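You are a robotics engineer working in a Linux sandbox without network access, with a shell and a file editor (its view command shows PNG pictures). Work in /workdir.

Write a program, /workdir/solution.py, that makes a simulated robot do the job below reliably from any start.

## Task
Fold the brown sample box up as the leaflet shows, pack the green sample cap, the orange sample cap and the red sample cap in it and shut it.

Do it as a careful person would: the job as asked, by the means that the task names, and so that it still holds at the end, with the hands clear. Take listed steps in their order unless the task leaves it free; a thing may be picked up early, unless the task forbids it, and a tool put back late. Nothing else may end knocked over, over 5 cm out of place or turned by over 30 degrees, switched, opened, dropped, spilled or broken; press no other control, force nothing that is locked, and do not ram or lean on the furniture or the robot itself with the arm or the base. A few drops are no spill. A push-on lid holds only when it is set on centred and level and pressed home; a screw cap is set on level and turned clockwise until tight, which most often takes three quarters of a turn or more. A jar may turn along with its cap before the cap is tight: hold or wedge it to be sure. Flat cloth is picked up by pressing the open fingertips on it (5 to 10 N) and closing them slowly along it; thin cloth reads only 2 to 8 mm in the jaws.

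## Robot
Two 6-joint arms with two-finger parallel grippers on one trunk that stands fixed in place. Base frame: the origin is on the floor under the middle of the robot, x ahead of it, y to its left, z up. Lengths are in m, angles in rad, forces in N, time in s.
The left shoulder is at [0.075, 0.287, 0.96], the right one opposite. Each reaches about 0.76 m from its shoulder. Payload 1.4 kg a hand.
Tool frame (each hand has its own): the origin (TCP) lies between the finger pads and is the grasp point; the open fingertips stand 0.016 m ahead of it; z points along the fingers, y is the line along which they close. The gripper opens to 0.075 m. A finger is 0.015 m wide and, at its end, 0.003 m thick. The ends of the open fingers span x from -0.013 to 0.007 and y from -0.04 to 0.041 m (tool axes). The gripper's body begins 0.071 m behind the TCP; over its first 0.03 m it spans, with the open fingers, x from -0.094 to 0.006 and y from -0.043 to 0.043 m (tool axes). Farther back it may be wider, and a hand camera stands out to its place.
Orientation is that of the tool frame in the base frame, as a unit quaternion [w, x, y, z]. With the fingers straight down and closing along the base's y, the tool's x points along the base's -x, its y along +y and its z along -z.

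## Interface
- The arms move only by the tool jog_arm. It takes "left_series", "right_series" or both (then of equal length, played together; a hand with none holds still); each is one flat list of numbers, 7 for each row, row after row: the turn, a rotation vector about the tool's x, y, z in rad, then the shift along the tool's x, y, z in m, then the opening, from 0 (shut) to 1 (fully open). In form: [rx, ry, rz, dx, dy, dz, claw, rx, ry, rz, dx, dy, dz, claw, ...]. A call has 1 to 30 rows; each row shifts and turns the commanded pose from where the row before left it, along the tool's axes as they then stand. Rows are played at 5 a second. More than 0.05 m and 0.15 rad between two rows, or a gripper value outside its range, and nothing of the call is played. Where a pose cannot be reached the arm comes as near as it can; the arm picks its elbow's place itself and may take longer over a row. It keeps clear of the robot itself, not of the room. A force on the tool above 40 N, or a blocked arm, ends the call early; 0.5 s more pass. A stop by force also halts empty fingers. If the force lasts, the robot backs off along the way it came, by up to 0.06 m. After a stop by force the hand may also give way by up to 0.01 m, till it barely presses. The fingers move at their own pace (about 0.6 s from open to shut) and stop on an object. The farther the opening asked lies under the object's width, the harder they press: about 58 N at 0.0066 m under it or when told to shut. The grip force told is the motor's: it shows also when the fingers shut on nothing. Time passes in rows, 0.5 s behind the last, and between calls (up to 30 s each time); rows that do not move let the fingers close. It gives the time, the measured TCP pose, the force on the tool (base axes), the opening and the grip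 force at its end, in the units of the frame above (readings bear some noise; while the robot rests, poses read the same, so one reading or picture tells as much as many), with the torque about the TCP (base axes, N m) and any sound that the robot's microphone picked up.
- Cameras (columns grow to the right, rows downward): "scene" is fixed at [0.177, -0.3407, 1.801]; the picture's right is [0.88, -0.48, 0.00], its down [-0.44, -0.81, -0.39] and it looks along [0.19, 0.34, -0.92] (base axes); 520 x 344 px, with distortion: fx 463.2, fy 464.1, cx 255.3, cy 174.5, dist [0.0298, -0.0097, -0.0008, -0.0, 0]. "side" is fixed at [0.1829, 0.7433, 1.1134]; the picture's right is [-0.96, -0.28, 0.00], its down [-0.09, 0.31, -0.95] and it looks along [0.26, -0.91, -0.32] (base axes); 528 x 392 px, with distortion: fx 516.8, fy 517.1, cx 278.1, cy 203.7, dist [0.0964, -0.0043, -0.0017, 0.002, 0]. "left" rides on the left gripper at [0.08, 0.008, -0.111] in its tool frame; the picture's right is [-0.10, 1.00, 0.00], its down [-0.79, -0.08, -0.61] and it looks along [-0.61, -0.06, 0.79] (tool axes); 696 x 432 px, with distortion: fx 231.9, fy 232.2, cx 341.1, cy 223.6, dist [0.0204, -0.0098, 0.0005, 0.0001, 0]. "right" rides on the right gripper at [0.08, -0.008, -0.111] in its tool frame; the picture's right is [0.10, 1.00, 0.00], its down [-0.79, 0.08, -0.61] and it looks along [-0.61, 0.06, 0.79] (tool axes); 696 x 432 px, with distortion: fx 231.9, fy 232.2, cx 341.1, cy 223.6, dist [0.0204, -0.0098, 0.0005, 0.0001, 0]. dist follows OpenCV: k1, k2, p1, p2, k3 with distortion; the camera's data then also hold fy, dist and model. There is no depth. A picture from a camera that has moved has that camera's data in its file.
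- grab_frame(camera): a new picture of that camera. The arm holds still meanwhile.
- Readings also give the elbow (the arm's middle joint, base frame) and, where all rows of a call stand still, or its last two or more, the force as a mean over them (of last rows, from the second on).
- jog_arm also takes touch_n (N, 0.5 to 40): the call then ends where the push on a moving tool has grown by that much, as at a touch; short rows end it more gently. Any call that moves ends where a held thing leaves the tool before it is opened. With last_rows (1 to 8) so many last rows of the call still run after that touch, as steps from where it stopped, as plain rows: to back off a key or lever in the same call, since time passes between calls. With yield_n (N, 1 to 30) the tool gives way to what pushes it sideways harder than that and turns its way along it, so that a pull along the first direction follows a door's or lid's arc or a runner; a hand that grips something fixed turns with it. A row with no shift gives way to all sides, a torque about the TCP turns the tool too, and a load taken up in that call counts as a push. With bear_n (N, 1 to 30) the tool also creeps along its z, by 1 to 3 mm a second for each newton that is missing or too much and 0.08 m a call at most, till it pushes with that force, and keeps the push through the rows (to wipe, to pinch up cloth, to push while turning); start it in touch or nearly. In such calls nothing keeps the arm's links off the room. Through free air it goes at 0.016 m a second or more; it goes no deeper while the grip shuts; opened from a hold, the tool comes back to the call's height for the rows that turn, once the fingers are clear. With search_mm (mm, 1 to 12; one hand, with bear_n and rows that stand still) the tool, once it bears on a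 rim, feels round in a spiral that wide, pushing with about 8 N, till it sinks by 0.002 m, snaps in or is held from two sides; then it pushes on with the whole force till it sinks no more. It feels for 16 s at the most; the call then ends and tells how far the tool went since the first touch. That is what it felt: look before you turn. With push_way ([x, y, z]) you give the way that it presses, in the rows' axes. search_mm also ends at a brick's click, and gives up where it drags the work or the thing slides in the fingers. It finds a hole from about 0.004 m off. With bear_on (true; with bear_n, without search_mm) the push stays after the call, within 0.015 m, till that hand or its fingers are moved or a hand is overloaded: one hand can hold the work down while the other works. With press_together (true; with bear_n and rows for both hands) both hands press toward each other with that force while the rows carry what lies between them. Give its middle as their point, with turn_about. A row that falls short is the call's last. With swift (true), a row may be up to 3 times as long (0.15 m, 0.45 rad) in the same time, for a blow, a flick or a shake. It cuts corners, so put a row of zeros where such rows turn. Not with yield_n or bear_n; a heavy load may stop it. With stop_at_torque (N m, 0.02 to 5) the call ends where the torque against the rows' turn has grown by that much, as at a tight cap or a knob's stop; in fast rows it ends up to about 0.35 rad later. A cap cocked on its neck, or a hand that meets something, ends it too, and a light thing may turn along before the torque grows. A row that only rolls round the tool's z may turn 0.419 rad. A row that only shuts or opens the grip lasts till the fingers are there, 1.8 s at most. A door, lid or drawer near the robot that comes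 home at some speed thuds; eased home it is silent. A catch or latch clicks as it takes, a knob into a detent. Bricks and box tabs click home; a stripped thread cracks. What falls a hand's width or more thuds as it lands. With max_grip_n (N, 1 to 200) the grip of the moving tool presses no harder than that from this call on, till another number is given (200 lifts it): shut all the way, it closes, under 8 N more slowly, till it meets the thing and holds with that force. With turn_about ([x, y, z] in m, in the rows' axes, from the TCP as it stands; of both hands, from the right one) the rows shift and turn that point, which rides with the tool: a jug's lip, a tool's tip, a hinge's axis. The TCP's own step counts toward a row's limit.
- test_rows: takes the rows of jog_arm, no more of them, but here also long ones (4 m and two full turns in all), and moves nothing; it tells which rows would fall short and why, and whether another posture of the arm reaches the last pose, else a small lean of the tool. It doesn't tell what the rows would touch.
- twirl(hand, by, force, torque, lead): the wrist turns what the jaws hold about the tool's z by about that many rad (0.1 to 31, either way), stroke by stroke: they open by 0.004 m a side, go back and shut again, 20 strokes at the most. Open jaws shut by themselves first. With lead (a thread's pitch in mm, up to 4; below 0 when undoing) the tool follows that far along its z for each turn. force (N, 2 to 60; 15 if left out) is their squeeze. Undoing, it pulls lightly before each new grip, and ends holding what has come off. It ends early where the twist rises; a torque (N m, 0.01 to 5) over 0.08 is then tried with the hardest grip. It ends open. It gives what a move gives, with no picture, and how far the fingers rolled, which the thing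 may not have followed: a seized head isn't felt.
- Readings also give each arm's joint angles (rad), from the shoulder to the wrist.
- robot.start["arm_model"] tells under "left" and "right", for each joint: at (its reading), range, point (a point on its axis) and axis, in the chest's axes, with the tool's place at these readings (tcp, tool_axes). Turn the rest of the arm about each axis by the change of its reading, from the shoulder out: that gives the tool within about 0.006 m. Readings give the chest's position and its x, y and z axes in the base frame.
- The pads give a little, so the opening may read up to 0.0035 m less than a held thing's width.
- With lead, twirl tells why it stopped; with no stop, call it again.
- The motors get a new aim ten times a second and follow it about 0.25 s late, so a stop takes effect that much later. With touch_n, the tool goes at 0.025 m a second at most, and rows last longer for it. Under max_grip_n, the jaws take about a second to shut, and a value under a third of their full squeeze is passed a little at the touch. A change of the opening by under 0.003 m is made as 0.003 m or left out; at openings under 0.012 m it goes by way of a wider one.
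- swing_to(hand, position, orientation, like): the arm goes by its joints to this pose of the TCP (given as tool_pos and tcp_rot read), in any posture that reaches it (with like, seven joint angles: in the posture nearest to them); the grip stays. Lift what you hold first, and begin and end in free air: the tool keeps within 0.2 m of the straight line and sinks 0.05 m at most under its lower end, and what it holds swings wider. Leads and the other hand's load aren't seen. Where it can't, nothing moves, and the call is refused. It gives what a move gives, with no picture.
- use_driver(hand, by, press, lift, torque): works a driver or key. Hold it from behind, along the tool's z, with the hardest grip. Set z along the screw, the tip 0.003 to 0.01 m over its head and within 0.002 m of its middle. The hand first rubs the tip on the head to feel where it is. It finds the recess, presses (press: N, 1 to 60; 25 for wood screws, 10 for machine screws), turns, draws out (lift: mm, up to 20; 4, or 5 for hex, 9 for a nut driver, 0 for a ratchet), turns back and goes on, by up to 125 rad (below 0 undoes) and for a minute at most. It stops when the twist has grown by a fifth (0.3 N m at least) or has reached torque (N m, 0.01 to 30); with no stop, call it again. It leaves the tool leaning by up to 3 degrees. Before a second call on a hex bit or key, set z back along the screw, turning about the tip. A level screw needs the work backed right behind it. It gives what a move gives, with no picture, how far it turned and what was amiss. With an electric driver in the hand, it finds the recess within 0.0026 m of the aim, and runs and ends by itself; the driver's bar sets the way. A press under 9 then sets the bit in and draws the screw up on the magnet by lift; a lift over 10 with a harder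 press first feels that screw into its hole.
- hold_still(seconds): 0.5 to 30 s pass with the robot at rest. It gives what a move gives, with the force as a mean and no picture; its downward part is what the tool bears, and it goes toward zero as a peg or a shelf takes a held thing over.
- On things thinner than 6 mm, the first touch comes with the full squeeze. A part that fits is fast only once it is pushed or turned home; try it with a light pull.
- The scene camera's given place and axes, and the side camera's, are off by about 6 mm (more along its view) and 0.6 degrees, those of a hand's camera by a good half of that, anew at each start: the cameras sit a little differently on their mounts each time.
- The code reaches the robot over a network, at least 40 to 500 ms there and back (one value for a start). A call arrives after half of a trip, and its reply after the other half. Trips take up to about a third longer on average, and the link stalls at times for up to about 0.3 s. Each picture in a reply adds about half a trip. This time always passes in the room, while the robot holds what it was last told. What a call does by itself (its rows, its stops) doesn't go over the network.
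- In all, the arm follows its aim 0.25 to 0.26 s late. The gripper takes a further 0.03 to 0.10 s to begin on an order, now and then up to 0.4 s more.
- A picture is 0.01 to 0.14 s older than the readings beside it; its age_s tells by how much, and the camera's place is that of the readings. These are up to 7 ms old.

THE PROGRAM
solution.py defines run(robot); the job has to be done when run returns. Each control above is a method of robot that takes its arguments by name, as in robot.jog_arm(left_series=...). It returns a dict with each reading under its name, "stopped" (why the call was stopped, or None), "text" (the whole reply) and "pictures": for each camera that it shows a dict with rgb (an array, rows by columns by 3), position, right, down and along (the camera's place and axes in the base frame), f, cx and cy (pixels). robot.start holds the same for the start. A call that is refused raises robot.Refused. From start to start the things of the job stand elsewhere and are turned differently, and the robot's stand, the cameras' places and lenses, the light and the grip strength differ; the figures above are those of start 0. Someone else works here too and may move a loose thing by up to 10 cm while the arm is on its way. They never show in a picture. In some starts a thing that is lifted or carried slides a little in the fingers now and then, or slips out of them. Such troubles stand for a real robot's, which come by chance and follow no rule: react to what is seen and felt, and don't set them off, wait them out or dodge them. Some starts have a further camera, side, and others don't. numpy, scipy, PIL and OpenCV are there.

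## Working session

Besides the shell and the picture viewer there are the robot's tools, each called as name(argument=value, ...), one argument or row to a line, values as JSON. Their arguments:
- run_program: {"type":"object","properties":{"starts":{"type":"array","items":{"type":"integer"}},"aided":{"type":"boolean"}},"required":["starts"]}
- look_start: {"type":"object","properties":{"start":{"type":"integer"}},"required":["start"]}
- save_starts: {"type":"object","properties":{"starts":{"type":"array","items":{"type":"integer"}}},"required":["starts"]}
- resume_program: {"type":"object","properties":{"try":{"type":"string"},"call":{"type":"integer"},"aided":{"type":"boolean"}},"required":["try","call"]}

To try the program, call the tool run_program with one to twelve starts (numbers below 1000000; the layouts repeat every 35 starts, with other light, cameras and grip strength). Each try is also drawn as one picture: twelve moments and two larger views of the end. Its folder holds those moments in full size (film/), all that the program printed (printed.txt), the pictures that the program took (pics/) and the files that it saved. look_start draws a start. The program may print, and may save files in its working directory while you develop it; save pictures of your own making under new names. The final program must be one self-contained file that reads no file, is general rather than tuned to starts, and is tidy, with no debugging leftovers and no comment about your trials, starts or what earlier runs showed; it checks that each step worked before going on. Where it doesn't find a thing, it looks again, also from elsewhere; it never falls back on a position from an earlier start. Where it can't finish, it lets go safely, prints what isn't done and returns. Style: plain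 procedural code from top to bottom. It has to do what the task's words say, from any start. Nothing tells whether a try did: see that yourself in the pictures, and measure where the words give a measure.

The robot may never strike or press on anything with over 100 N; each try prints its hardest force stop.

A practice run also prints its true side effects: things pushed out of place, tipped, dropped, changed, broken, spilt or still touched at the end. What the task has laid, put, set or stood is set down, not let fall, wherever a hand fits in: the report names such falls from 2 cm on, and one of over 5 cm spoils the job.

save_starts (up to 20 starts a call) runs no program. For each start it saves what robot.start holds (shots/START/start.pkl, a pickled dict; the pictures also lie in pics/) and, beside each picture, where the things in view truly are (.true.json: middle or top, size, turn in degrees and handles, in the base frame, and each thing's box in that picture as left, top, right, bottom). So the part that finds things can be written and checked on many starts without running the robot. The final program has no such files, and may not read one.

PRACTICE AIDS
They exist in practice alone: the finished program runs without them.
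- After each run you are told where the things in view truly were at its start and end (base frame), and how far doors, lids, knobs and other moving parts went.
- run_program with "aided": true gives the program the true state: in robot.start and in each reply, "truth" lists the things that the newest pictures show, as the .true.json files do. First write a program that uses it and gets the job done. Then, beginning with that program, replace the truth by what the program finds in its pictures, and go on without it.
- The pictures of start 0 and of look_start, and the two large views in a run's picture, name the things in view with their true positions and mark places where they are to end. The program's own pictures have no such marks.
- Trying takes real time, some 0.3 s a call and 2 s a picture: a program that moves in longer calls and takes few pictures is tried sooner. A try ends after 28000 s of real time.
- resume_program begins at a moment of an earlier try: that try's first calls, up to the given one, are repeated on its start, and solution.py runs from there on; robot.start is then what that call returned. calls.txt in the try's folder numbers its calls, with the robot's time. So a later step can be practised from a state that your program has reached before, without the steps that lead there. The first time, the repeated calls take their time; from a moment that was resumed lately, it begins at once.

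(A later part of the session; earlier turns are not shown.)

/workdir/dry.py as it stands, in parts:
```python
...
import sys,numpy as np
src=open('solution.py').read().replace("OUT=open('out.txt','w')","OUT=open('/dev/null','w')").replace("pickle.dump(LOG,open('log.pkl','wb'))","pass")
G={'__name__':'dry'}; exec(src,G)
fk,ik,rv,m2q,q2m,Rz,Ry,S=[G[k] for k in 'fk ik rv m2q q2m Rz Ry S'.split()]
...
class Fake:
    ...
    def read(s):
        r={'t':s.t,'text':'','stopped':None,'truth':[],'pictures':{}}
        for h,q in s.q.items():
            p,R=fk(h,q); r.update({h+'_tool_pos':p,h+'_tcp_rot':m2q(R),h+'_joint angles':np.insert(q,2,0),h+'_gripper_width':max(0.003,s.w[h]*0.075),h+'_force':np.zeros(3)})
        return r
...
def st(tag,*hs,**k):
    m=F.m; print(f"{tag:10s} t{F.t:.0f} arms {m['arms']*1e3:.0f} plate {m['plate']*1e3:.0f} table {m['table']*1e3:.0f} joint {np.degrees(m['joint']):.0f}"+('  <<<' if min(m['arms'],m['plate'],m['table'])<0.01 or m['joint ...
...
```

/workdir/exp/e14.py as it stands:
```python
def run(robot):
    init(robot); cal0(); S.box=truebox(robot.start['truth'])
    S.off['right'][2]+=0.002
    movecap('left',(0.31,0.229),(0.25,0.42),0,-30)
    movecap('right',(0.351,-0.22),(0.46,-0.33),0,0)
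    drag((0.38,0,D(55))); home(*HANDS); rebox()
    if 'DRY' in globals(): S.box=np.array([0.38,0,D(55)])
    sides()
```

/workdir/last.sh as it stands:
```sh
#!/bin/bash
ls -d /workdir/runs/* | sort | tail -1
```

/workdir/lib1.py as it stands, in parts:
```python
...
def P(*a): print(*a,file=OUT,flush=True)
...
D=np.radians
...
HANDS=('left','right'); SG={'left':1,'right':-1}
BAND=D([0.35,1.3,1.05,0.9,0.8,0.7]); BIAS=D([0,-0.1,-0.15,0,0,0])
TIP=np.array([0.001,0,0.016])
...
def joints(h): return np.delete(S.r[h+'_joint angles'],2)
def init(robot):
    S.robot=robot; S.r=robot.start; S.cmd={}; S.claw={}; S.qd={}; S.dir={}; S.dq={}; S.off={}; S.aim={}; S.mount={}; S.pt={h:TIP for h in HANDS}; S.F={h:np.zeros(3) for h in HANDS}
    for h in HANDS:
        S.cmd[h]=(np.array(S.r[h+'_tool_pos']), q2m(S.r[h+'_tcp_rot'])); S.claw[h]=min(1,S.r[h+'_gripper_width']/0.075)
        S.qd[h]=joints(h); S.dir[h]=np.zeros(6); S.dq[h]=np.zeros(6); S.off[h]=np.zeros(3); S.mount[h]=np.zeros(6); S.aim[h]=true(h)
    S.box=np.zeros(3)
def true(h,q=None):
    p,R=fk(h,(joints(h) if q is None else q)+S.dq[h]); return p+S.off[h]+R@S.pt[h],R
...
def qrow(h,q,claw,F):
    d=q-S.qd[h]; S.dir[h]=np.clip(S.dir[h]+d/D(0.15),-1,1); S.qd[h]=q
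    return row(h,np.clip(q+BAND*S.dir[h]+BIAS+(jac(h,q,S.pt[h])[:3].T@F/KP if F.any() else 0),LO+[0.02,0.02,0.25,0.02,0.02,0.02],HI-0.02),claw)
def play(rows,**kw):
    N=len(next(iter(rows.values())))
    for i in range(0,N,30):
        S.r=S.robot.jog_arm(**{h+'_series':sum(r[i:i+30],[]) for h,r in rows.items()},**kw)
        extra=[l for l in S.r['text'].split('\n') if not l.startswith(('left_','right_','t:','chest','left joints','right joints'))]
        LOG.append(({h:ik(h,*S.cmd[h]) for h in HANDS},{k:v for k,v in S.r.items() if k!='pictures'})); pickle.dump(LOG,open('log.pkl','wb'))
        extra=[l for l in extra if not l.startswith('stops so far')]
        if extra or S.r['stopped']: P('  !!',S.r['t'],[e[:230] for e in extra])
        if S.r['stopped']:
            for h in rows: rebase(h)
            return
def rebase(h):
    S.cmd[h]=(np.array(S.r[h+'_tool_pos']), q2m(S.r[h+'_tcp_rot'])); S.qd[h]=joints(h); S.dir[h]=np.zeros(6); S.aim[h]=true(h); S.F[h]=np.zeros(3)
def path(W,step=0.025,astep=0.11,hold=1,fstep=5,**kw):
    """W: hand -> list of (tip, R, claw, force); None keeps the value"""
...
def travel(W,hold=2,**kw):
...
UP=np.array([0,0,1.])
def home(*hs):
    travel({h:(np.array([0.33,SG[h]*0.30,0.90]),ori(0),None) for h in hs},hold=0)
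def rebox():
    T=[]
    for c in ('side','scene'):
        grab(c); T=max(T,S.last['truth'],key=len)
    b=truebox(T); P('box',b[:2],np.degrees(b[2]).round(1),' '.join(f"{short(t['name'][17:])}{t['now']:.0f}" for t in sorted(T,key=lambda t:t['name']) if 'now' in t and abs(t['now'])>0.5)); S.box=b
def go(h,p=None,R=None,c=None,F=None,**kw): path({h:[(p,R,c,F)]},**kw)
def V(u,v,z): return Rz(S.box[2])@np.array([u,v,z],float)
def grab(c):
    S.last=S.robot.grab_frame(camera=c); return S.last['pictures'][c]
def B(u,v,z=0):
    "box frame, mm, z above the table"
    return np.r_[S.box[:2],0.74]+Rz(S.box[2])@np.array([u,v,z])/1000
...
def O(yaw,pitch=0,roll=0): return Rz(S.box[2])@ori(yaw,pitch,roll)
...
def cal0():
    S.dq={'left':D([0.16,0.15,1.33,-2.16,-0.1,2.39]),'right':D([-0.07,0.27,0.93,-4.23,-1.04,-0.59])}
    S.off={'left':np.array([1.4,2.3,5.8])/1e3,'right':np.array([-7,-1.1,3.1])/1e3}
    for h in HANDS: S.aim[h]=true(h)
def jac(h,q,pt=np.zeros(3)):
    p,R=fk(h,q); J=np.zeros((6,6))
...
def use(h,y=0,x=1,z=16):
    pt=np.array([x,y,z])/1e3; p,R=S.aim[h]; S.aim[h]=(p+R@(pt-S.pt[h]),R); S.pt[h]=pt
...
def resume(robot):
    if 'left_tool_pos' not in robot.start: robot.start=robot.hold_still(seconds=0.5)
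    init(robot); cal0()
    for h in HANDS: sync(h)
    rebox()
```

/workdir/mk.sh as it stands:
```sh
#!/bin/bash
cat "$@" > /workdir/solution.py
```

run_program(
  starts=[0],
  aided=true,
)

```text
start 0: the program ran to its end; ended at 195 s after 77 calls; force stops 0; side effects: none; picture: runs/016_start0/film.png
truly, at the start (base frame, m): brown sample box middle [0.378, 0.014, 0.741], turned -88.0 degrees; sample cap middle [0.31, 0.229, 0.753], turned -104.0 degrees; brown sample box inside top [0.38, 0.014, 0.743], turned -88.0 degrees; sample cap middle [0.351, -0.22, 0.753], turned 77.0 degrees; sample cap middle [0.515, -0.219, 0.753], turned 14.0 degrees; brown sample box left front ear middle [0.285, 0.133, 0.741], turned to 0.0 degrees (shut 90.0, open 0.0); brown sample box wall top middle [0.267, 0.01, 0.741], turned to -0.0 degrees (shut 90.0, open 0.0); brown sample box inner wall middle [0.244, 0.009, 0.741], turned to 0.0 degrees (shut 90.0, open 0.0); brown sample box front wall middle [0.291, 0.011, 0.741], turned to -0.0 degrees (shut 90.0, open 0.0); brown sample box left side middle [0.374, 0.136, 0.741], turned to 0.0 degrees (shut 90.0, open 0.0); brown sample box right front ear middle [0.294, -0.111, 0.741], turned to 0.0 degrees (shut 90.0, open 0.0); brown sample box left back ear middle [0.46, 0.139, 0.741], turned to 0.0 degrees (shut 90.0, open 0.0); brown sample box back wall middle [0.465, 0.017, 0.741], turned to -0.0 degrees (shut 90.0, open 0.0); brown sample box right side middle [0.383, -0.108, 0.741], turned to 0.0 degrees (shut 90.0, open 0.0); brown sample box right back ear middle [0.469, -0.104, 0.741], turned to 0.0 degrees (shut 90.0, open 0.0); brown sample box left lid wing middle [0.546, 0.133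, 0.741], turned to 0.0 degrees (shut 90.0, open 0.0)
truly, at the end (base frame, m): brown sample box middle [0.387, 0.01, 0.741], turned -39.0 degrees; sample cap middle [0.248, 0.419, 0.753], turned -133.0 degrees; brown sample box inside top [0.388, 0.011, 0.743], turned -39.0 degrees; sample cap middle [0.459, -0.331, 0.753], turned 77.0 degrees; sample cap middle [0.515, -0.219, 0.753], turned 14.0 degrees; brown sample box left lid wing middle [0.408, 0.214, 0.742], turned to 0.1 degrees (shut 90.0, open 0.0); brown sample box left back ear middle [0.348, 0.154, 0.748], turned to 0.3 degrees (shut 90.0, open 0.0); brown sample box right front ear middle [0.418, -0.13, 0.758], turned to 0.1 degrees (shut 90.0, open 0.0); brown sample box inner wall middle [0.302, -0.094, 0.742], turned to -0.0 degrees (shut 90.0, open 0.0); brown sample box wall top middle [0.317, -0.076, 0.742], turned to -0.0 degrees (shut 90.0, open 0.0); brown sample box left side middle [0.293, 0.087, 0.748], turned to 16.9 degrees (shut 90.0, open 0.0); brown sample box front wall middle [0.332, -0.057, 0.742], turned to 0.3 degrees (shut 90.0, open 0.0); brown sample box lid middle [0.494, 0.141, 0.742], turned to -0.1 degrees (shut 90.0, open 0.0); brown sample box lid flap middle [0.543, 0.201, 0.742], turned to 0.0 degrees (shut 90.0, open 0.0); brown sample box right side middle [0.475, -0.062, 0.758], turned to 54.5 degrees (shut 90.0, open 0.0); brown sample box back wall middle [0.442, 0.078, 0.742], turned to 0.1 degrees (shut 90.0, open 0.0)
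truly, parts that move: brown sample box left front ear turns from 90 (shut) to 0 (open) degrees: 0 at the start, 0 to 0.3 on the way, 0.3 at the end; brown sample box wall top turns from 90 (shut) to 0 (open) degrees: -0 at the start, -0 to -0 on the way, -0 at the end; brown sample box inner wall turns from 90 (shut) to 0 (open) degrees: 0 at the start, 0 to 0 on the way, -0 at the end; brown sample box front wall turns from 90 (shut) to 0 (open) degrees: -0 at the start, -0 to 0.3 on the way, 0.3 at the end; brown sample box left side turns from 90 (shut) to 0 (open) degrees: 0 at the start, 0 to 41.5 on the way, 16.9 at the end; brown sample box right front ear turns from 90 (shut) to 0 (open) degrees: 0 at the start, 0 to 0.1 on the way, 0.1 at the end; brown sample box left back ear turns from 90 (shut) to 0 (open) degrees: 0 at the start, 0 to 0.4 on the way, 0.3 at the end; brown sample box back wall turns from 90 (shut) to 0 (open) degrees: -0 at the start, -0 to 0.3 on the way, 0.1 at the end
```

```bash
cd /workdir && cat $(./last.sh)/out.txt; ls $(./last.sh)
```

```text
grip       t8 l[-62.1 219.5   5.8] e[-2.3  2.2 -3.2] r[ 0.4  0.3 -0.3] w57 F[-1. -0.  2.]  box[0. 0.] 0.0
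grip       t23 r[ -39.4 -233.8    5.7] e[-3.1 -0.8 -3.3] r[-0.2  0.2 -0.2] w57 F[-0. -0.  2.]  box[0. 0.] -0.1
down       t35 l[ 79.1 106.    1.5] e[-5.3 -1.9 -1.5] r[-0.1  1.  -0.1] w0 F[-1.  0. 11.] r[-43.5 -86.    3.1] e[-5.2  0.6  0.1] r[-0.5  0.6  0.1] w0 F[-1. -2. 14.]  box[-0. -0.] 0.0
dragged    t39 l[-40.7 113.4   3.5] e[5.1 3.3 0.5] r[ 0.5 -1.2  0.2] w0 F[6. 1. 8.] r[ 64.6 -89.1   1.8] e[ 3.3  4.4 -1.2] r[ 0.9 -0.2  0.1] w0 F[-8. -4.  9.]  box[ 4. -3.] 48.0
box [0.3822 0.0108] 50.8 
press      t50 l[18.4 92.6  2. ] e[-1.6 10.6 -1. ] r[1.2 1.8 0.1] w64 F[ 3. -1. 23.]  box[0. 0.] 0.0
pinch      t56 l[17.3 95.1  1.4] e[-2.7 13.1 -1.6] r[1.3 2.3 0.1] w46 F[ 1.  1. 24.]  box[-0.  5.] -0.2
rolled     t58 l[17.9 99.6  1.7] e[-2.1  8.1 -0.6] r[0.8 1.8 0. ] w42 F[-5.  2. 16.] LS29 box[0. 4.] -0.2
up         t62 l[19.7 99.4 52.9] e[-0.3  8.   0.6] r[ 0.9  1.4 -0. ] w74 F[ 2. -2. -0.] LS9 box[ 1. -0.] -0.3
box [0.383  0.0114] 50.5 LS9
press      t68 l[19.  92.3  2.6] e[-1.  10.3 -0.4] r[ 0.9  1.7 -0.3] w64 F[ 1. -1. 24.] LS9 box[0. 0.] 0.0
pinch      t74 l[18.9 94.   1.5] e[-1.1 12.  -1.5] r[ 1.   2.4 -0.1] w43 F[-1.  1. 24.] LS9 box[-0.  5.] -0.1
rolled     t76 l[ 18.3 101.2   1.7] e[-1.7  8.6 -0.5] r[ 0.8  1.9 -0.3] w39 F[-4.  4. 17.] LS42 box[-0.  4.] -0.1
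up         t80 l[ 19.2 100.3  52.7] e[-0.8  7.6  0.5] r[1.  1.6 0. ] w75 F[ 2. -2. -0.] LS17 box[ 1. -2.] -0.3
box [0.3848 0.011 ] 50.2 LS17
hold       t89 r[-13.9  -7.5   3.3] e[-3.9  2.5  0.3] r[-0.6  0.4  0.4] w0 F[-2. -2. 19.] LS17 box[0. 0.] 0.0
  !! 92.9 ["left hand out of reach, approached as far as the arm can: row 3 (row 3: the arm would meet the robot's body; short by 0.01 m and 0.0 rad)"]
under      t93 l[ 16.4 161.   20.2] e[-3.6 21.  19.2] r[ 0.3  1.2 -0.3] w0 F[-0.  0.  2.] LS17 box[0. 0.] 0.0
over       t96 l[17.7 94.1 50. ] e[-2.3 11.6 22.3] r[-1.8 -1.2  0.1] w0 F[-3.  2.  1.] LS17 box[0. 0.] 0.0
held       t107 l[17.9 92.8 50.7] e[-2.1 10.3 23. ] r[-1.8 -1.4  0.2] w0 F[-2.  2.  1.] LS17 box[0. 0.] 0.0
free       t110 l[ 18.3 151.7  96.6] e[-1.7 11.7 26.6] r[-2.6 -1.5 -0.8] w0 F[-1. -1. -2.] LS17 box[0. 0.] 0.0
box [0.3848 0.011 ] 50.2 LS17
press      t124 r[-34.2 -80.9   0.5] e[ 0.8  1.1 -2.5] r[-1.  -0.8  0.5] w64 F[-7. -1. 19.] LS17 box[0. 0.] 0.0
pinch      t130 r[-34.4 -81.1   0.6] e[ 0.6  0.9 -2.4] r[-1.1 -0.8  0.5] w60 F[-6. -2. 20.] LS17 box[ 0. -1.] 0.4
rolled     t133 r[-33.8 -75.6  -2.8] e[ 1.2  8.5 -5.6] r[ 1.8  1.  -0.2] w37 F[-1. -0. 12.] LS17 RS1 box[ 0. -4.] 0.6
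up         t137 r[-30.4 -90.8  55.2] e[ 4.6 -6.7  2.4] r[-0.4 -2.1 -0.6] w74 F[-7. -4.  0.] LS17 RS1 box[ 0. -5.] 0.9
box [0.389  0.0076] 51.1 LS17 RS1
press      t143 r[-34.6 -82.7   1.1] e[ 0.4 -0.7 -1.9] r[-0.6 -0.4  0.1] w64 F[-3.  2. 18.] LS17 RS1 box[0. 0.] 0.0
pinch      t149 r[-34.4 -84.9   1.1] e[ 0.6 -2.9 -1.9] r[-0.7 -0.8  0.2] w55 F[-0.  1. 19.] LS17 RS2 box[-1. -2.] 0.2
rolled     t152 r[-32.7 -79.4  -3.6] e[ 2.3  7.3 -6.2] r[ 1.9  0.6 -0.2] w32 F[ 1. -0. 10.] LS17 RS8 box[ 0. -2.] 0.3
up         t156 r[-29.6 -92.1  54.4] e[ 5.4 -5.4  1.8] r[-0.6 -1.9 -0.4] w75 F[-8. -4. -1.] LS17 RS8 box[ 0. -1.] -0.0
box [0.39   0.0074] 51.1 LS17 RS8
hold       t165 l[ 0.8 64.9  4.5] e[-9.2 44.9  1.5] r[ 1.8  3.6 -0.7] w0 F[ 1. -0. 12.] LS17 RS8 box[0. 0.] 0.0
under      t170 r[ -36.1 -145.     0.8] e[-1.1 -5.  -0.2] r[-0.1 -0.1 -0.3] w0 F[ 8.  2. -1.] LS17 RS8 box[0. 0.] 0.0
over       t173 r[-35.5 -96.9  31. ] e[ -0.5 -14.4   3.3] r[-1.6 -2.1 -0.4] w0 F[ 6. -1.  2.] LS17 RS93 box[0. 4.] -0.4
held       t184 r[-35.  -95.7  31.4] e[  0.  -13.2   3.7] r[-1.6 -2.2 -0.4] w0 F[ 6. -2.  2.] LS17 RS94 box[0. 5.] -0.5
free       t187 r[ -33.1 -141.7   65.3] e[ 1.9 -1.7 -4.7] r[-0.3 -0.2  0. ] w0 F[-0. -1. -2.] LS17 RS55 box[0. 5.] -0.5
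box [0.3868 0.0102] 50.8 LS17 RS54
calls.txt
film
film.png
log.pkl
out.txt
pics
printed.txt
solution.py
```

```bash
cd /workdir && cat > t.py <<'E'
import os,sys,pickle
exec(open('lib1.py').read().replace("open('out.txt','w')","sys.stdout"))
L=pickle.load(open('runs/016_start0/log.pkl','rb'))
for h in ('left',):
  pq=None
  for i,(c,r) in enumerate(L[:44]):
    q=np.delete(r[h+'_joint angles'],2)
    if pq is not None and np.abs(c[h]-pq).max()<1e-6: continue
    print(i,h[0],f"{r['t']:.0f}",np.round(np.degrees(q)).astype(int),np.round(np.degrees(q-c[h]),1),'dcmd',np.round(np.degrees(c[h]-pq)).astype(int) if pq is not None else '', np.round(r[h+'_force']))
    pq=c[h]
E
python3 t.py; cat dry.py
```

```text
0 l 2 [ 14  18 122  41  91  12] [ 0.7 -1.  -0.6  0.9  0.6  1.2] dcmd  [ 0. -0.  2.]
1 l 5 [ 14  28 125  28  91  12] [ 0.4 -0.7 -0.8  0.8  0.6  0.6] dcmd [  0  10   4 -13   0   0] [-0. -0.  2.]
3 l 11 [-23  19 140  23  91 -55] [ 0.2 -1.  -0.5  1.   0.6  0.7] dcmd [-37  -9  14  -6   0 -67] [1. 0. 2.]
5 l 15 [-23   6 135  39  90 -55] [ 0.3  0.8  0.9 -0.9  0.5  0.4] dcmd [  0 -14  -7  18   0   0] [ 0. -1. -2.]
12 l 33 [20 45 83 43 80 -1] [ 0.3 -1.1  0.7 -0.4  0.7 -0.6] dcmd [ 43  41 -51   3 -11  56] [-5.  2.  1.]
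13 l 35 [20 50 86 36 80 -1] [-0.  -3.7 -2.1  1.5 -1.1  0. ] dcmd [ 0  7  5 -8  2  0] [-2.  0. 10.]
14 l 39 [ 27  30 123  16  83   7] [-1.5 -1.2 -2.4 -2.8  1.7 -1.5] dcmd [  9 -23  37 -16   0   9] [6. 1. 8.]
15 l 40 [ 27  22 118  28  82   6] [ 0.1  0.8  0.4 -1.   0.6  0.4] dcmd [ -2 -10  -7  10   0  -3] [-1.  0. -2.]
16 l 43 [  0  11 107  61  90  -2] [ 0.2  1.2  1.2 -2.1 -0.7  0.5] dcmd [-27 -11 -12  35  10  -8] [ 0. -1. -3.]
17 l 47 [ 31  23 125  29  89  80] [-0.1 -0.7 -0.6  0.9  0.5 -0.7] dcmd [ 32  14  20 -35  -2  83] [-1.  1.  2.]
18 l 50 [ 31  28 127  23  90  80] [-0.2 -5.2 -2.9 -0.7 -3.8 -0.2] dcmd [ 0 10  4 -4  5  0] [ 4. -2. 24.]
20 l 58 [33 48 92 64 92 82] [-0.3 -4.4 -0.1  8.  -4.5 -2.4] dcmd [  2  19 -38  32   3   4] [-5.  2. 16.]
22 l 62 [ 31  23 118  41  90  80] [ 0.2  1.2 -0.9  2.8  0.8  0.5] dcmd [ -2 -31  27 -18  -7  -5] [ 2. -2. -0.]
23 l 65 [ 31  22 125  30  89  79] [ 0.3  1.2 -0.9  1.2  0.6  0.4] dcmd [ -1  -1   6 -10  -1  -1] [ 3. -3. -2.]
24 l 68 [ 31  28 127  23  89  79] [ 0.2 -5.3 -2.8 -0.9 -4.1  0.6] dcmd [ 0 13  4 -4  5  0] [ 2. -0. 24.]
26 l 76 [33 52 86 70 93 81] [-0.4 -4.3  0.   9.7 -4.2 -3. ] dcmd [  3  23 -44  37   3   6] [-4.  4. 17.]
28 l 80 [ 31  23 118  41  90  80] [ 0.3  1.4 -1.1  3.   0.8  0.7] dcmd [ -2 -35  34 -22  -8  -6] [ 2. -2. -0.]
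29 l 83 [ -4  11 106  62  90  -3] [ 0.7  1.3  0.5 -1.3  0.8  4.1] dcmd [-35 -12 -13  25   0 -86] [-0.  1. -2.]
32 l 91 [ 26   5 155  -2  84  73] [-0.4  0.8 -0.9  4.   0.7 -3.3] dcmd [ 31  -5  50 -69  -6  83] [ 4.  0. -1.]
33 l 93 [ 27  11 157 -10  84  76] [ -1.  -10.3   4.4   6.3  -1.4  -1.4] dcmd [  1  17  -4 -11   2   1] [-0.  0.  2.]
34 l 96 [ 29  13 143  -2  85  79] [-0.8 -8.6  5.4  3.7 -2.2 -0.9] dcmd [  3   0 -14  11   1   3] [-3.  2.  1.]
35 l 110 [ 25  -9 152  11  82  75] [-1.4 -8.1  3.2  4.3 -1.8 -1. ] dcmd [ -3 -23  11  13  -3  -4] [-1. -1. -2.]
36 l 112 [ -3   8 108  65  89  -3] [-2.7 -4.7  2.   1.2 -1.6 -0.4] dcmd [-27  13 -43  57   7 -78] [-5. -1. -1.]
"dry run of solution.py with an ideal robot: reach and clearances.  dry.py x y yawdeg"
import sys,numpy as np
src=open('solution.py').read().replace("OUT=open('out.txt','w')","OUT=open('/dev/null','w')").replace("pickle.dump(LOG,open('log.pkl','wb'))","pass")
G={'__name__':'dry'}; exec(src,G)
fk,ik,rv,m2q,q2m,Rz,Ry,S=[G[k] for k in 'fk ik rv m2q q2m Rz Ry S'.split()]
def spheres(h,q,w):
    p,R=fk(h,q); L=[(x,y,-90,22) for x in(-75,-44,-13) for y in(-24,24)]+[(80,0,-111,28),(40,0,-115,12),(-44,0,-130,35),(-44,0,-166,40)]
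    L+=[(x,s*(w/2+t),z,r) for s in(1,-1) for x,t,z,r in((-2,0,4,8),(-10,0,-18,14),(-22,-4,-48,22))]
    C=[p+R@np.array(l[:3])/1e3 for l in L]; r=[l[3]/1e3 for l in L]
    s=G['SG'][h]; A=Rz(-s*q[0]); e=np.array([0.06,0.3*s,0.96])+A@[0.02,0,0]+A@Ry(q[1])@[0,0,0.264]; j4=e+A@Ry(q[1]+q[2]-np.pi/2)@[0.245,0,0.06]
    for t in np.linspace(0,1,6): C.append(j4+(e-j4)*t); r.append(0.04)
    return np.array(C),np.array(r)
class Fake:
    def __init__(s):
        s.q={h:ik(h,np.array([0.33,G['SG'][h]*0.3,0.92]),G['RD']) for h in G['HANDS']}; s.c={h:fk(h,q) for h,q in s.q.items()}; s.w={h:0 for h in s.q}; s.t=0; s.start=s.read(); s.reset()
    def reset(s): s.m={'arms':1,'plate':1,'table':1,'joint':9}
    def read(s):
        r={'t':s.t,'text':'','stopped':None,'truth':[],'pictures':{}}
        for h,q in s.q.items():
            p,R=fk(h,q); r.update({h+'_tool_pos':p,h+'_tcp_rot':m2q(R),h+'_joint angles':np.insert(q,2,0),h+'_gripper_width':max(0.003,s.w[h]*0.075),h+'_force':np.zeros(3)})
        return r
    def jog_arm(s,**kw):
        rows={h:np.reshape(kw[h+'_series'],(-1,7)) for h in s.q if h+'_series' in kw}
        for i in range(len(next(iter(rows.values())))):
            s.t+=0.2
            for h,r in rows.items():
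                p,R=s.c[h]; s.c[h]=(p+R@r[i,3:6],R@rv(r[i,:3])); s.w[h]=r[i,6]; qc=ik(h,*s.c[h])
                if qc is None: print('   unreachable row'); continue
                s.q[h]=np.clip(s.q[h],qc-G['BAND'],qc+G['BAND']); s.m['joint']=min(s.m['joint'],G['margin'](h,*s.c[h]))
            (A,a),(B,b)=[spheres(h,s.q[h]+S.dq[h],s.w[h]*75) for h in s.q]
            s.m['arms']=min(s.m['arms'],(np.linalg.norm(A[:,None]-B,axis=2)-a[:,None]-b).min())
            for C,r in ((A,a),(B,b)):
                s.m['plate']=min(s.m['plate'],(np.hypot(np.maximum(C[:,0]-0.14,0),np.maximum(C[:,2]-0.895,0))-r).min(),(np.hypot(C[:,0]-0.05,C[:,1])-0.03-r).min()); s.m['table']=min(s.m['table'],(C[:10,2]-0.74-r[:10]).min())
        s.t+=1.2; return s.read()
    def swing_to(s,hand,position,orientation): s.c[hand]=(np.array(position),q2m(orientation)); s.q[hand]=ik(hand,*s.c[hand]); return s.read()
    def hold_still(s,seconds): s.t+=seconds; return s.read()
F=Fake()
def st(tag,*hs,**k):
    m=F.m; print(f"{tag:10s} t{F.t:.0f} arms {m['arms']*1e3:.0f} plate {m['plate']*1e3:.0f} table {m['table']*1e3:.0f} joint {np.degrees(m['joint']):.0f}"+('  <<<' if min(m['arms'],m['plate'],m['table'])<0.01 or m['joint']<0.07 else '')) if '-v' in sys.argv or min(m['arms'],m['plate'],m['table'])<0.015 or m['joint']<0.1 else 0; F.reset()
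a=[float(x) for x in sys.argv[1:4]]
G.update(st=st,grab=lambda c:None,rebox=lambda:None,truebox=lambda t:np.array([a[0],a[1],np.radians(a[2])]),DRY=True)
_r=G['init']
def init(r): _r(r); S.box=np.array([a[0],a[1],np.radians(a[2])])
G['init']=init
try: G['run'](F); st('end'); print('dry ok',round(F.t))
except RuntimeError as e:
    import traceback; print([f'{f.name}:{f.lineno}' for f in traceback.extract_tb(e.__traceback__)][1:-2],e)
```

```bash
cd /workdir && python3 - <<'E'
s=open('lib1.py').read()
s=s.replace("BAND=D([0.35,1.3,1.05,0.9,0.8,0.7]); BIAS=D([0,-0.1,-0.15,0,0,0])","BAND=D([0.3,1.05,0.8,0.9,0.65,0.6])")
s=s.replace("S.qd[h]=joints(h); S.dir[h]=np.zeros(6); S.dq[h]","S.lag[h]=np.array([BAND,BAND]); S.qd[h]=joints(h); S.dir[h]=np.zeros(6); S.dq[h]").replace("S.cmd={};","S.cmd={}; S.lag={};")
s=s.replace("q+BAND*S.dir[h]+BIAS+","q+np.where(S.dir[h]>0,*S.lag[h])*S.dir[h]+")
s=s.replace("def rebase(h):",'''def learn(h):
    lag=(ik(h,*S.cmd[h])-joints(h))*S.dir[h]
    for j in np.flatnonzero(np.abs(S.dir[h])>0.99): S.lag[h][int(S.dir[h][j]<0),j]=np.clip(lag[j],0.2*BAND[j],2*BAND[j])
def settle(*hs,tol=0.0012,n=3):
    for i in range(n+1):
        for h in hs: learn(h); S.qd[h]=joints(h)
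        todo=[h for h in hs if np.linalg.norm(true(h)[0]-S.aim[h][0])>tol]
        if not todo or i==n: return i
        path({h:[()] for h in todo},hold=2)
def rebase(h):''')
s=s.replace("        if S.r['stopped']:\n","        if any('out of reach' in e for e in extra): raise RuntimeError('unreachable')\n        if S.r['stopped']:\n")
s=s.replace("    for h in HANDS: S.aim[h]=true(h)\ndef jac","    S.off['right'][2]+=0.002\n    for h in HANDS: S.aim[h]=true(h)\ndef jac")
open('lib2.py','w').write(s)
E
cat > exp/p2.py <<'E'
def hover(h,p,R,c=0,up=0.012,**kw):
    travel({h:(p+(up+0.035)*UP,R,c)},hold=0,**kw); go(h,p+up*UP,step=0.015,hold=3); return settle(h)
def hold(h,u,v,R,N=14):
    use(h); hover(h,B(u,v,3),R,up=0.02,max_grip_n=200)
    path({h:[(B(u,v,3),),(None,None,None,-N*UP)]},hold=1,step=0.015); st('hold',h)
def unhold(h):
    path({h:[(None,None,None,0),(S.aim[h][0]+0.075*UP,)]},fstep=10,hold=0)
def flick(h,s,u,R,F=8,top=55,n=2,pt=(0,1,16)):
    use(h,*pt); k=hover(h,B(u,s*152,0),R); st(f'hover{k}',h)
    path({h:[(B(u,s*152,0),),(None,None,None,-3*UP)]},step=0.008,hold=2); st('table',h)
    path({h:[(B(u,s*145,0),None,None,V(0,-s*2,-3)),(None,None,None,V(0,-s*F,-2))]},step=0.004,fstep=3,hold=0); st('edge',h)
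    def arc(a): c,n=np.cos(D(a)),np.sin(D(a)); return (B(u,s*(101.5+41*c+3),41*n),None,None,V(0,-s*F*c*c,0))
    path({h:[arc(a) for a in np.linspace(0,top,n+1)[1:]]},step=0.04,fstep=20,hold=0); st('flick',h)
    path({h:[(B(u,s*160,35),None,None,0),(B(u,s*160,60),)]},fstep=20,hold=0); st('free',h)
E
cat > exp/e15.py <<'E'
def run(robot):
    resume(robot)
    hold('left',0,20,O(-70,15,0),15)
    flick('right',-1,0,O(0,10,12))
    home('right'); unhold('left'); home('left'); rebox()
    hold('right',10,-20,O(-10,15,20),15)
    flick('left',1,25,O(0,0,-12))
    home('left'); unhold('right'); home('right'); rebox()
E
./mk.sh lib2.py exp/p2.py exp/e15.py; sed -i "s/G\['BAND'\]/G['BAND']/" dry.py; python3 dry.py 0.382 0.011 51 -v; sed -n 14,24p runs/016_start0/calls.txt
```

```text
hold       t8 arms 231 plate 77 table 45 joint 29
hover0     t13 arms 107 plate 77 table 45 joint 12
table      t15 arms 102 plate 77 table 45 joint 21
edge       t17 arms 62 plate 77 table 45 joint 18
flick      t19 arms 66 plate 77 table 45 joint 16
free       t21 arms 99 plate 77 table 45 joint 5
hold       t37 arms 142 plate 77 table 24 joint 9
hover0     t42 arms 156 plate 40 table 24 joint 31
table      t44 arms 154 plate 37 table 24 joint 30
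edge       t46 arms 112 plate 43 table 24 joint 33
flick      t48 arms 103 plate 72 table 24 joint 37
free       t50 arms 143 plate 37 table 24 joint 30
end        t58 arms 177 plate 47 table 24 joint 22
dry ok 58
14 35.4 s jog_arm
15 38.6 s jog_arm
16 40.5 s jog_arm
17 43.1 s jog_arm
18 43.5 s grab_frame
19 44.1 s grab_frame
20 47.2 s jog_arm
21 50.1 s jog_arm
22 56.2 s jog_arm
23 58.4 s jog_arm
24 59.9 s jog_arm
```

resume_program(
  try="016_start0",
  call=17,
  aided=true,
)

```text
start 0: the program ran to its end; ended at 117 s after 43 calls; force stops 0; side effects: none; picture: runs/017_start0/film.png
truly, at the start (base frame, m): brown sample box middle [0.378, 0.014, 0.741], turned -88.0 degrees; sample cap middle [0.31, 0.229, 0.753], turned -104.0 degrees; brown sample box inside top [0.38, 0.014, 0.743], turned -88.0 degrees; sample cap middle [0.351, -0.22, 0.753], turned 77.0 degrees; sample cap middle [0.515, -0.219, 0.753], turned 14.0 degrees; brown sample box left front ear middle [0.285, 0.133, 0.741], turned to 0.0 degrees (shut 90.0, open 0.0); brown sample box wall top middle [0.267, 0.01, 0.741], turned to -0.0 degrees (shut 90.0, open 0.0); brown sample box inner wall middle [0.244, 0.009, 0.741], turned to 0.0 degrees (shut 90.0, open 0.0); brown sample box front wall middle [0.291, 0.011, 0.741], turned to -0.0 degrees (shut 90.0, open 0.0); brown sample box left side middle [0.374, 0.136, 0.741], turned to 0.0 degrees (shut 90.0, open 0.0); brown sample box right front ear middle [0.294, -0.111, 0.741], turned to 0.0 degrees (shut 90.0, open 0.0); brown sample box left back ear middle [0.46, 0.139, 0.741], turned to 0.0 degrees (shut 90.0, open 0.0); brown sample box back wall middle [0.465, 0.017, 0.741], turned to -0.0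 degrees (shut 90.0, open 0.0); brown sample box right side middle [0.383, -0.108, 0.741], turned to 0.0 degrees (shut 90.0, open 0.0); brown sample box right back ear middle [0.469, -0.104, 0.741], turned to 0.0 degrees (shut 90.0, open 0.0); brown sample box left lid wing middle [0.546, 0.133, 0.741], turned to 0.0 degrees (shut 90.0, open 0.0)
truly, at the end (base frame, m): brown sample box middle [0.383, 0.01, 0.741], turned -39.0 degrees; sample cap middle [0.248, 0.419, 0.753], turned -133.0 degrees; brown sample box inside top [0.384, 0.012, 0.743], turned -39.0 degrees; sample cap middle [0.459, -0.331, 0.753], turned 77.0 degrees; sample cap middle [0.515, -0.219, 0.753], turned 14.0 degrees; brown sample box left lid wing middle [0.405, 0.214, 0.742], turned to 0.0 degrees (shut 90.0, open 0.0); brown sample box left back ear middle [0.344, 0.154, 0.742], turned to 0.4 degrees (shut 90.0, open 0.0); brown sample box right front ear middle [0.421, -0.136, 0.742], turned to 0.1 degrees (shut 90.0, open 0.0); brown sample box inner wall middle [0.298, -0.094, 0.742], turned to -0.0 degrees (shut 90.0, open 0.0); brown sample box left side middle [0.289, 0.088, 0.742], turned to 0.0 degrees (shut 90.0, open 0.0); brown sample box wall top middle [0.313, -0.076, 0.742], turned to -0.0 degrees (shut 90.0, open 0.0); brown sample box lid middle [0.491, 0.141, 0.742], turned to -0.1 degrees (shut 90.0, open 0.0); brown sample box lid flap middle [0.54, 0.201, 0.742], turned to 0.0 degrees (shut 90.0, open 0.0); brown sample box front wall middle [0.328, -0.057, 0.742], turned to 0.2 degrees (shut 90.0, open 0.0); brown sample box back wall middle [0.439, 0.078, 0.742], turned to 0.1 degrees (shut 90.0, open 0.0); brown sample box right side middle [0.478, -0.067, 0.742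], turned to 0.3 degrees (shut 90.0, open 0.0)
truly, parts that move: brown sample box left front ear turns from 90 (shut) to 0 (open) degrees: 0 at the start, 0 to 0.3 on the way, 0.3 at the end; brown sample box wall top turns from 90 (shut) to 0 (open) degrees: -0 at the start, -0 to -0 on the way, -0 at the end; brown sample box inner wall turns from 90 (shut) to 0 (open) degrees: 0 at the start, 0 to 0 on the way, -0 at the end; brown sample box front wall turns from 90 (shut) to 0 (open) degrees: -0 at the start, -0 to 0.2 on the way, 0.2 at the end; brown sample box left side turns from 90 (shut) to 0 (open) degrees: 0 at the start, 0 to 0.1 on the way, 0 at the end; brown sample box right front ear turns from 90 (shut) to 0 (open) degrees: 0 at the start, 0 to 0.1 on the way, 0.1 at the end; brown sample box left back ear turns from 90 (shut) to 0 (open) degrees: 0 at the start, 0 to 0.4 on the way, 0.4 at the end; brown sample box back wall turns from 90 (shut) to 0 (open) degrees: -0 at the start, -0 to 0.2 on the way, 0.1 at the end
```

```bash
cd /workdir && cat $(./last.sh)/out.txt
```

```text
box [0.3822 0.0108] 50.8 
hold       t58 l[-0.1 24.7  3. ] e[-0.1  4.7 -0. ] r[ 0.6  0.6 -0.1] w0 F[ 1.  0. 20.]  box[-0.  0.] 0.1
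hover3     t67 r[  -1.8 -150.1    8.3] e[-1.8  1.9 -3.7] r[-0.3  0.4 -0.2] w0 F[-2. -1.  1.]  box[-0.  0.] 0.1
table      t69 r[  -0.9 -152.2   -1. ] e[-0.9 -0.2 -1. ] r[ 0.2  0.1 -0.4] w0 F[-2. -0.  6.]  box[0. 0.] 0.0
edge       t71 r[  -1.1 -140.8    0.4] e[-1.1  4.2  0.4] r[ 0.7  1.2 -0.1] w0 F[10. -3.  1.]  box[-0.  0.] 0.1
flick      t72 r[   3.7 -114.6   30.5] e[ 3.7 13.4 -3.1] r[1.5 1.7 0.9] w0 F[ 6.  4. -0.]  box[-0.  0.] 0.1
free       t74 r[  -1.2 -158.5   46.4] e[ -1.2   1.5 -13.6] r[ 0.6  1.7 -0.8] w0 F[-4. -1. -0.]  box[-0.  0.] 0.1
box [0.382  0.0108] 50.9 
hold       t94 r[  5.  -19.4   2.2] e[-5.   0.6 -0.8] r[-0.4  0.4  0.2] w0 F[ 0. -1. 19.]  box[0. 0.] 0.0
hover2     t102 l[ 24.8 151.2  12.4] e[-0.2 -0.8  0.4] r[-0.1 -0.2  0.1] w0 F[ 1. -0. -0.]  box[0. 0.] 0.1
table      t104 l[ 24.5 156.3   0.9] e[-0.5  4.3  0.9] r[ 0.3  0.5 -0.3] w0 F[-1.  1. 10.]  box[0. 0.] 0.1
edge       t106 l[33.6 95.6 18.8] e[  8.6 -49.4  18.8] r[-5.  -8.1  1.2] w0 F[-0.  1.  0.]  box[ 0. -1.] -0.3
flick      t107 l[29.9 91.4 46.6] e[  4.9 -36.6  13. ] r[-4.3 -6.6  0.8] w0 F[-0. -0. -2.]  box[ 0. -1.] -0.3
free       t109 l[ 26.3 155.   61.2] e[ 1.3 -5.   1.2] r[-0.8 -1.4 -0. ] w0 F[-1.  0. -2.]  box[ 0. -1.] -0.3
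box [0.3832 0.0104] 50.7 
```

```bash
cd /workdir && cat > lg.py <<'E'
import os,sys,pickle
exec(open('lib2.py').read().replace("open('out.txt','w')","sys.stdout"))
L=pickle.load(open(os.popen('./last.sh').read().strip()+'/log.pkl','rb'))
h=sys.argv[1]; pq=None; t0,t1=float(sys.argv[2]),float(sys.argv[3])
for i,(c,r) in enumerate(L):
    q=np.delete(r[h+'_joint angles'],2)
    if pq is not None and np.abs(c[h]-pq).max()<1e-6: continue
    if t0<=r['t']<=t1: print(f"{r['t']:.0f}",np.round(np.degrees(q),1),np.round(np.degrees(q-c[h]),1),'dcmd',np.round(np.degrees(c[h]-pq),1) if pq is not None else '')
    pq=c[h]
E
python3 lg.py right 55 68;  python3 lg.py left 94 103
```

```text
60 [ 22.7  70.3  34.6  76.   76.3 -25.2] [-0.2 -1.   1.  -0.   1.2  1.6] dcmd [ 22.2  58.9 -71.7  10.5 -15.8 -27.8]
62 [ 22.8  71.4  39.3  68.6  75.8 -26.1] [-0.1 -1.6 -0.5  0.7  0.6  0.7] dcmd [ 0.   1.7  6.2 -8.1 -0.  -0. ]
64 [ 22.7  71.7  38.8  68.9  75.8 -26.6] [ 0.3 -1.9  0.6 -0.3  0.6  0.3] dcmd [-0.5  0.5 -1.6  1.3  0.1 -0.1]
66 [ 22.7  71.8  39.8  68.3  75.8 -26.4] [ 0.4 -2.   0.7 -0.2  0.5 -0.8] dcmd [-0.1  0.3  0.9 -0.7  0.1  1.3]
67 [ 22.7  72.   39.7  68.4  75.9 -25.9] [ 0.5 -1.9  1.3 -1.3  0.6 -0.5] dcmd [-0.1  0.1 -0.7  1.2  0.1  0.2]
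97 [ 27.6   9.4 141.4  20.1  87.8  73.7] [-0.7  1.  -0.5  2.7  0.5 -3.8] dcmd [ 28.3  -1.5  34.  -46.1  -2.2  80.1]
99 [ 28.   17.8 143.3   8.3  87.8  76.8] [-0.3 -0.6 -0.7  0.9  0.5 -0.7] dcmd [  0.   10.1   2.1 -10.1   0.    0. ]
100 [ 28.1  17.2 143.3   8.1  87.8  77.4] [-0.4  0.9 -0.5  0.8  0.  -0.4] dcmd [ 0.2 -2.2 -0.2 -0.1  0.5  0.4]
102 [ 28.3  17.3 143.3   8.1  87.9  77.3] [-0.4 -0.3 -0.3 -0.2 -0.2  0.6] dcmd [ 0.2  1.3 -0.2  0.9  0.4 -1.1]
```

```bash
cd /workdir && sed -i 's/0.2\*BAND\[j\],2\*BAND\[j\]/0.2*BAND[j],2.6*BAND[j]/' lib2.py && cat >> exp/p2.py <<'E'
def flick(h,s,u,R,F=8,top=50,n=2,w=30,N=6):
    use(h,s*(w/2+1.5)); k=hover(h,B(u,s*151,0),R,c=w/75); st(f'hover{k}',h)
    path({h:[(B(u,s*151,0),),(None,None,None,-N*UP)]},step=0.008,hold=1); st('table',h)
    path({h:[(B(u,s*144,0),None,None,V(0,-s*3,-N)),(None,None,None,V(0,-s*(F+2),-N))]},step=0.004,fstep=3,hold=0); st('edge',h)
    def arc(a): c,n=np.cos(D(a)),np.sin(D(a)); return (B(u,s*(101.5+41*c+1.5),41*n),None,None,V(0,-s*F*c*c,0))
    path({h:[arc(a) for a in np.linspace(0,top,n+1)[1:]]},step=0.04,fstep=20,hold=0); st('flick',h)
    path({h:[(B(u,s*160,45),None,None,0),(B(u,s*160,70),)]},fstep=20,hold=0); st('free',h)
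E
cat > exp/e15.py <<'E'
def run(robot):
    resume(robot)
    hold('left',0,20,O(-70,15,0),15)
    flick('right',-1,-10,O(0,16,11))
    home('right'); unhold('left'); home('left'); rebox()
    hold('right',10,-20,O(-10,15,20),15)
    flick('left',1,25,O(0,0,-11))
    home('left'); unhold('right'); home('right'); rebox()
E
./mk.sh lib2.py exp/p2.py exp/e15.py; python3 dry.py 0.382 0.011 51
```

```text
dry ok 58
```

resume_program(
  try="016_start0",
  call=17,
  aided=true,
)

```text
start 0: the program ran to its end; ended at 114 s after 41 calls; force stops 0; side effects: none; picture: runs/018_start0/film.png
truly, at the start (base frame, m): brown sample box middle [0.378, 0.014, 0.741], turned -88.0 degrees; sample cap middle [0.31, 0.229, 0.753], turned -104.0 degrees; brown sample box inside top [0.38, 0.014, 0.743], turned -88.0 degrees; sample cap middle [0.351, -0.22, 0.753], turned 77.0 degrees; sample cap middle [0.515, -0.219, 0.753], turned 14.0 degrees; brown sample box left front ear middle [0.285, 0.133, 0.741], turned to 0.0 degrees (shut 90.0, open 0.0); brown sample box wall top middle [0.267, 0.01, 0.741], turned to -0.0 degrees (shut 90.0, open 0.0); brown sample box inner wall middle [0.244, 0.009, 0.741], turned to 0.0 degrees (shut 90.0, open 0.0); brown sample box front wall middle [0.291, 0.011, 0.741], turned to -0.0 degrees (shut 90.0, open 0.0); brown sample box left side middle [0.374, 0.136, 0.741], turned to 0.0 degrees (shut 90.0, open 0.0); brown sample box right front ear middle [0.294, -0.111, 0.741], turned to 0.0 degrees (shut 90.0, open 0.0); brown sample box left back ear middle [0.46, 0.139, 0.741], turned to 0.0 degrees (shut 90.0, open 0.0); brown sample box back wall middle [0.465, 0.017, 0.741], turned to -0.0 degrees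 (shut 90.0, open 0.0); brown sample box right side middle [0.383, -0.108, 0.741], turned to 0.0 degrees (shut 90.0, open 0.0); brown sample box right back ear middle [0.469, -0.104, 0.741], turned to 0.0 degrees (shut 90.0, open 0.0); brown sample box left lid wing middle [0.546, 0.133, 0.741], turned to 0.0 degrees (shut 90.0, open 0.0)
truly, at the end (base frame, m): brown sample box middle [0.384, 0.01, 0.741], turned -40.0 degrees; sample cap middle [0.248, 0.419, 0.753], turned -133.0 degrees; brown sample box inside top [0.385, 0.011, 0.743], turned -40.0 degrees; sample cap middle [0.459, -0.331, 0.753], turned 77.0 degrees; sample cap middle [0.515, -0.219, 0.753], turned 14.0 degrees; brown sample box left lid wing middle [0.406, 0.214, 0.742], turned to 0.0 degrees (shut 90.0, open 0.0); brown sample box left back ear middle [0.345, 0.154, 0.742], turned to 0.4 degrees (shut 90.0, open 0.0); brown sample box right front ear middle [0.421, -0.136, 0.742], turned to 0.1 degrees (shut 90.0, open 0.0); brown sample box left side middle [0.289, 0.088, 0.742], turned to 0.0 degrees (shut 90.0, open 0.0); brown sample box inner wall middle [0.298, -0.094, 0.742], turned to -0.0 degrees (shut 90.0, open 0.0); brown sample box lid middle [0.491, 0.14, 0.742], turned to -0.1 degrees (shut 90.0, open 0.0); brown sample box wall top middle [0.313, -0.076, 0.742], turned to -0.0 degrees (shut 90.0, open 0.0); brown sample box lid flap middle [0.541, 0.2, 0.742], turned to 0.0 degrees (shut 90.0, open 0.0); brown sample box back wall middle [0.439, 0.077, 0.742], turned to 0.0 degrees (shut 90.0, open 0.0); brown sample box front wall middle [0.328, -0.057, 0.742], turned to 0.1 degrees (shut 90.0, open 0.0); brown sample box right side middle [0.478, -0.068, 0.742], turned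 to 0.1 degrees (shut 90.0, open 0.0)
truly, parts that move: brown sample box left front ear turns from 90 (shut) to 0 (open) degrees: 0 at the start, 0 to 0.2 on the way, 0.2 at the end; brown sample box wall top turns from 90 (shut) to 0 (open) degrees: -0 at the start, -0 to -0 on the way, -0 at the end; brown sample box inner wall turns from 90 (shut) to 0 (open) degrees: 0 at the start, 0 to 0 on the way, -0 at the end; brown sample box front wall turns from 90 (shut) to 0 (open) degrees: -0 at the start, -0 to 0.1 on the way, 0.1 at the end; brown sample box left side turns from 90 (shut) to 0 (open) degrees: 0 at the start, 0 to 0.1 on the way, 0 at the end; brown sample box right front ear turns from 90 (shut) to 0 (open) degrees: 0 at the start, 0 to 0.1 on the way, 0.1 at the end; brown sample box left back ear turns from 90 (shut) to 0 (open) degrees: 0 at the start, 0 to 0.4 on the way, 0.4 at the end; brown sample box back wall turns from 90 (shut) to 0 (open) degrees: -0 at the start, -0 to 0.1 on the way, 0 at the end
```

```bash
cd /workdir && cat $(./last.sh)/out.txt
```

```text
box [0.3822 0.0108] 50.8 
hold       t56 l[-2.  24.1  3.8] e[-2.   4.1  0.8] r[ 0.2  0.7 -0.3] w0 F[ 0. -0. 20.]  box[-0.  0.] 0.1
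hover3     t66 r[  -9.7 -150.4   11.5] e[ 0.3  0.6 -0.5] r[0.  0.  0.1] w30 F[-2.  0. -0.]  box[0. 0.] 0.0
table      t68 r[ -10.9 -151.9   -1.2] e[-0.9 -0.9 -1.2] r[-0.1  0.2 -0.1] w30 F[-1.  0.  9.]  box[0. 0.] 0.0
edge       t69 r[ -11.1 -138.4    0.7] e[-1.1  5.6  0.7] r[0.7 1.1 0.1] w31 F[11. -4.  6.]  box[0. 0.] 0.0
flick      t71 r[ -12.9 -112.4   27.9] e[-2.9 17.  -3.5] r[0.8 3.2 0.7] w30 F[ 5.  3. -1.]  box[-0.  0.] 0.1
free       t72 r[  -9.8 -160.3   61.4] e[ 0.2 -0.3 -8.6] r[ 1.2  0.5 -0.4] w30 F[-0. -0. -3.]  box[-0.  0.] 0.1
box [0.382  0.0108] 50.9 
hold       t89 r[  6.2 -20.6   2.2] e[-3.8 -0.6 -0.8] r[-0.5  0.   0. ] w0 F[ 0. -2. 20.]  box[0. 0.] 0.0
hover3     t98 l[ 25.6 148.   13.3] e[ 0.6 -3.   1.3] r[-0.2 -0.2  0. ] w30 F[ 1. -1. -0.]  box[0. 0.] 0.0
table      t100 l[ 24.3 156.7   0.7] e[-0.7  5.7  0.7] r[ 0.7  1.  -0. ] w30 F[-1.  1. 12.]  box[0. 0.] 0.0
edge       t102 l[ 27.2 138.3   1.8] e[ 2.2 -5.7  1.8] r[-0.2 -1.1  0.5] w31 F[-9.  7.  7.]  box[ 0. -2.] -0.6
flick      t104 l[33.  93.1 44.1] e[  8.  -36.3  12.7] r[-3.4 -6.8  0.7] w30 F[ 1. -0. -0.]  box[ 0. -2.] -0.6
free       t105 l[ 28.3 155.8  69.7] e[ 3.3 -4.2 -0.3] r[-0.2 -1.3  0. ] w30 F[-2.  0. -2.]  box[ 0. -2.] -0.6
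box [0.3836 0.01  ] 50.3 
```

```bash
cd /workdir && cat runs/018_start0/calls.txt | sed -n 17,36p | tr '\n' ';'; ls runs/018_start0/pics runs/018_start0/film | tr '\n' ' '
cat > exp/e16.py <<'E'
def snap(c,name):
    cv2.imwrite(name+'.png',grab(c)['rgb'][:,:,::-1])
def run(robot):
    resume(robot)
    hold('left',0,20,O(-70,15,0),15)
    h,s,u,R,w,N='right',-1,-10,O(0,16,11),30,5
    use(h,s*(w/2+1.5)); k=hover(h,B(u,s*149,0),R,c=w/75); st(f'hover{k}',h)
    path({h:[(B(u,s*149,0),),(None,None,None,-N*UP)]},step=0.008,hold=1); st('table',h); snap(h,'a0')
    for i,F in enumerate((2,4,6,8)):
        path({h:[(B(u,s*144,0),None,None,V(0,-s*F,-N))]},step=0.004,fstep=3,hold=1); st(f'edge{F}',h); snap(h,f'a{i+1}')
    for i,z in enumerate((0,2,4,7)):
        path({h:[(B(u,s*144,z),None,None,V(0,-s*5,0))]},step=0.004,fstep=9,hold=0); st(f'z{z}',h); snap(h,f'a{i+5}'); P('   ',[t['now'] for t in S.last['truth'] if 'right side' in t['name']])
E
./mk.sh lib2.py exp/p2.py exp/e16.py
```

```text
17 43.1 s jog_arm;18 44.2 s swing_to;19 45.4 s swing_to;20 45.8 s grab_frame;21 46.4 s grab_frame;22 49.3 s jog_arm;23 51.3 s jog_arm;24 52.8 s jog_arm;25 54.3 s jog_arm;26 56.4 s jog_arm;27 59.0 s jog_arm;28 61.1 s jog_arm;29 62.6 s jog_arm;30 64.2 s jog_arm;31 65.6 s jog_arm;32 67.5 s jog_arm;33 69.4 s jog_arm;34 70.9 s jog_arm;35 72.4 s jog_arm;36 75.0 s jog_arm;runs/018_start0/film: 00_41s.png 01_46s.png 02_53s.png 03_59s.png 04_69s.png 05_75s.png 06_80s.png 07_86s.png 08_97s.png 09_102s.png 10_113s.png 11_114s.png  runs/018_start0/pics: 028_side.json 028_side.png 030_scene.json 030_scene.png 053_side.json 053_side.png 055_scene.json 055_scene.png 077_side.json 077_side.png 078_scene.json 078_scene.png 
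```

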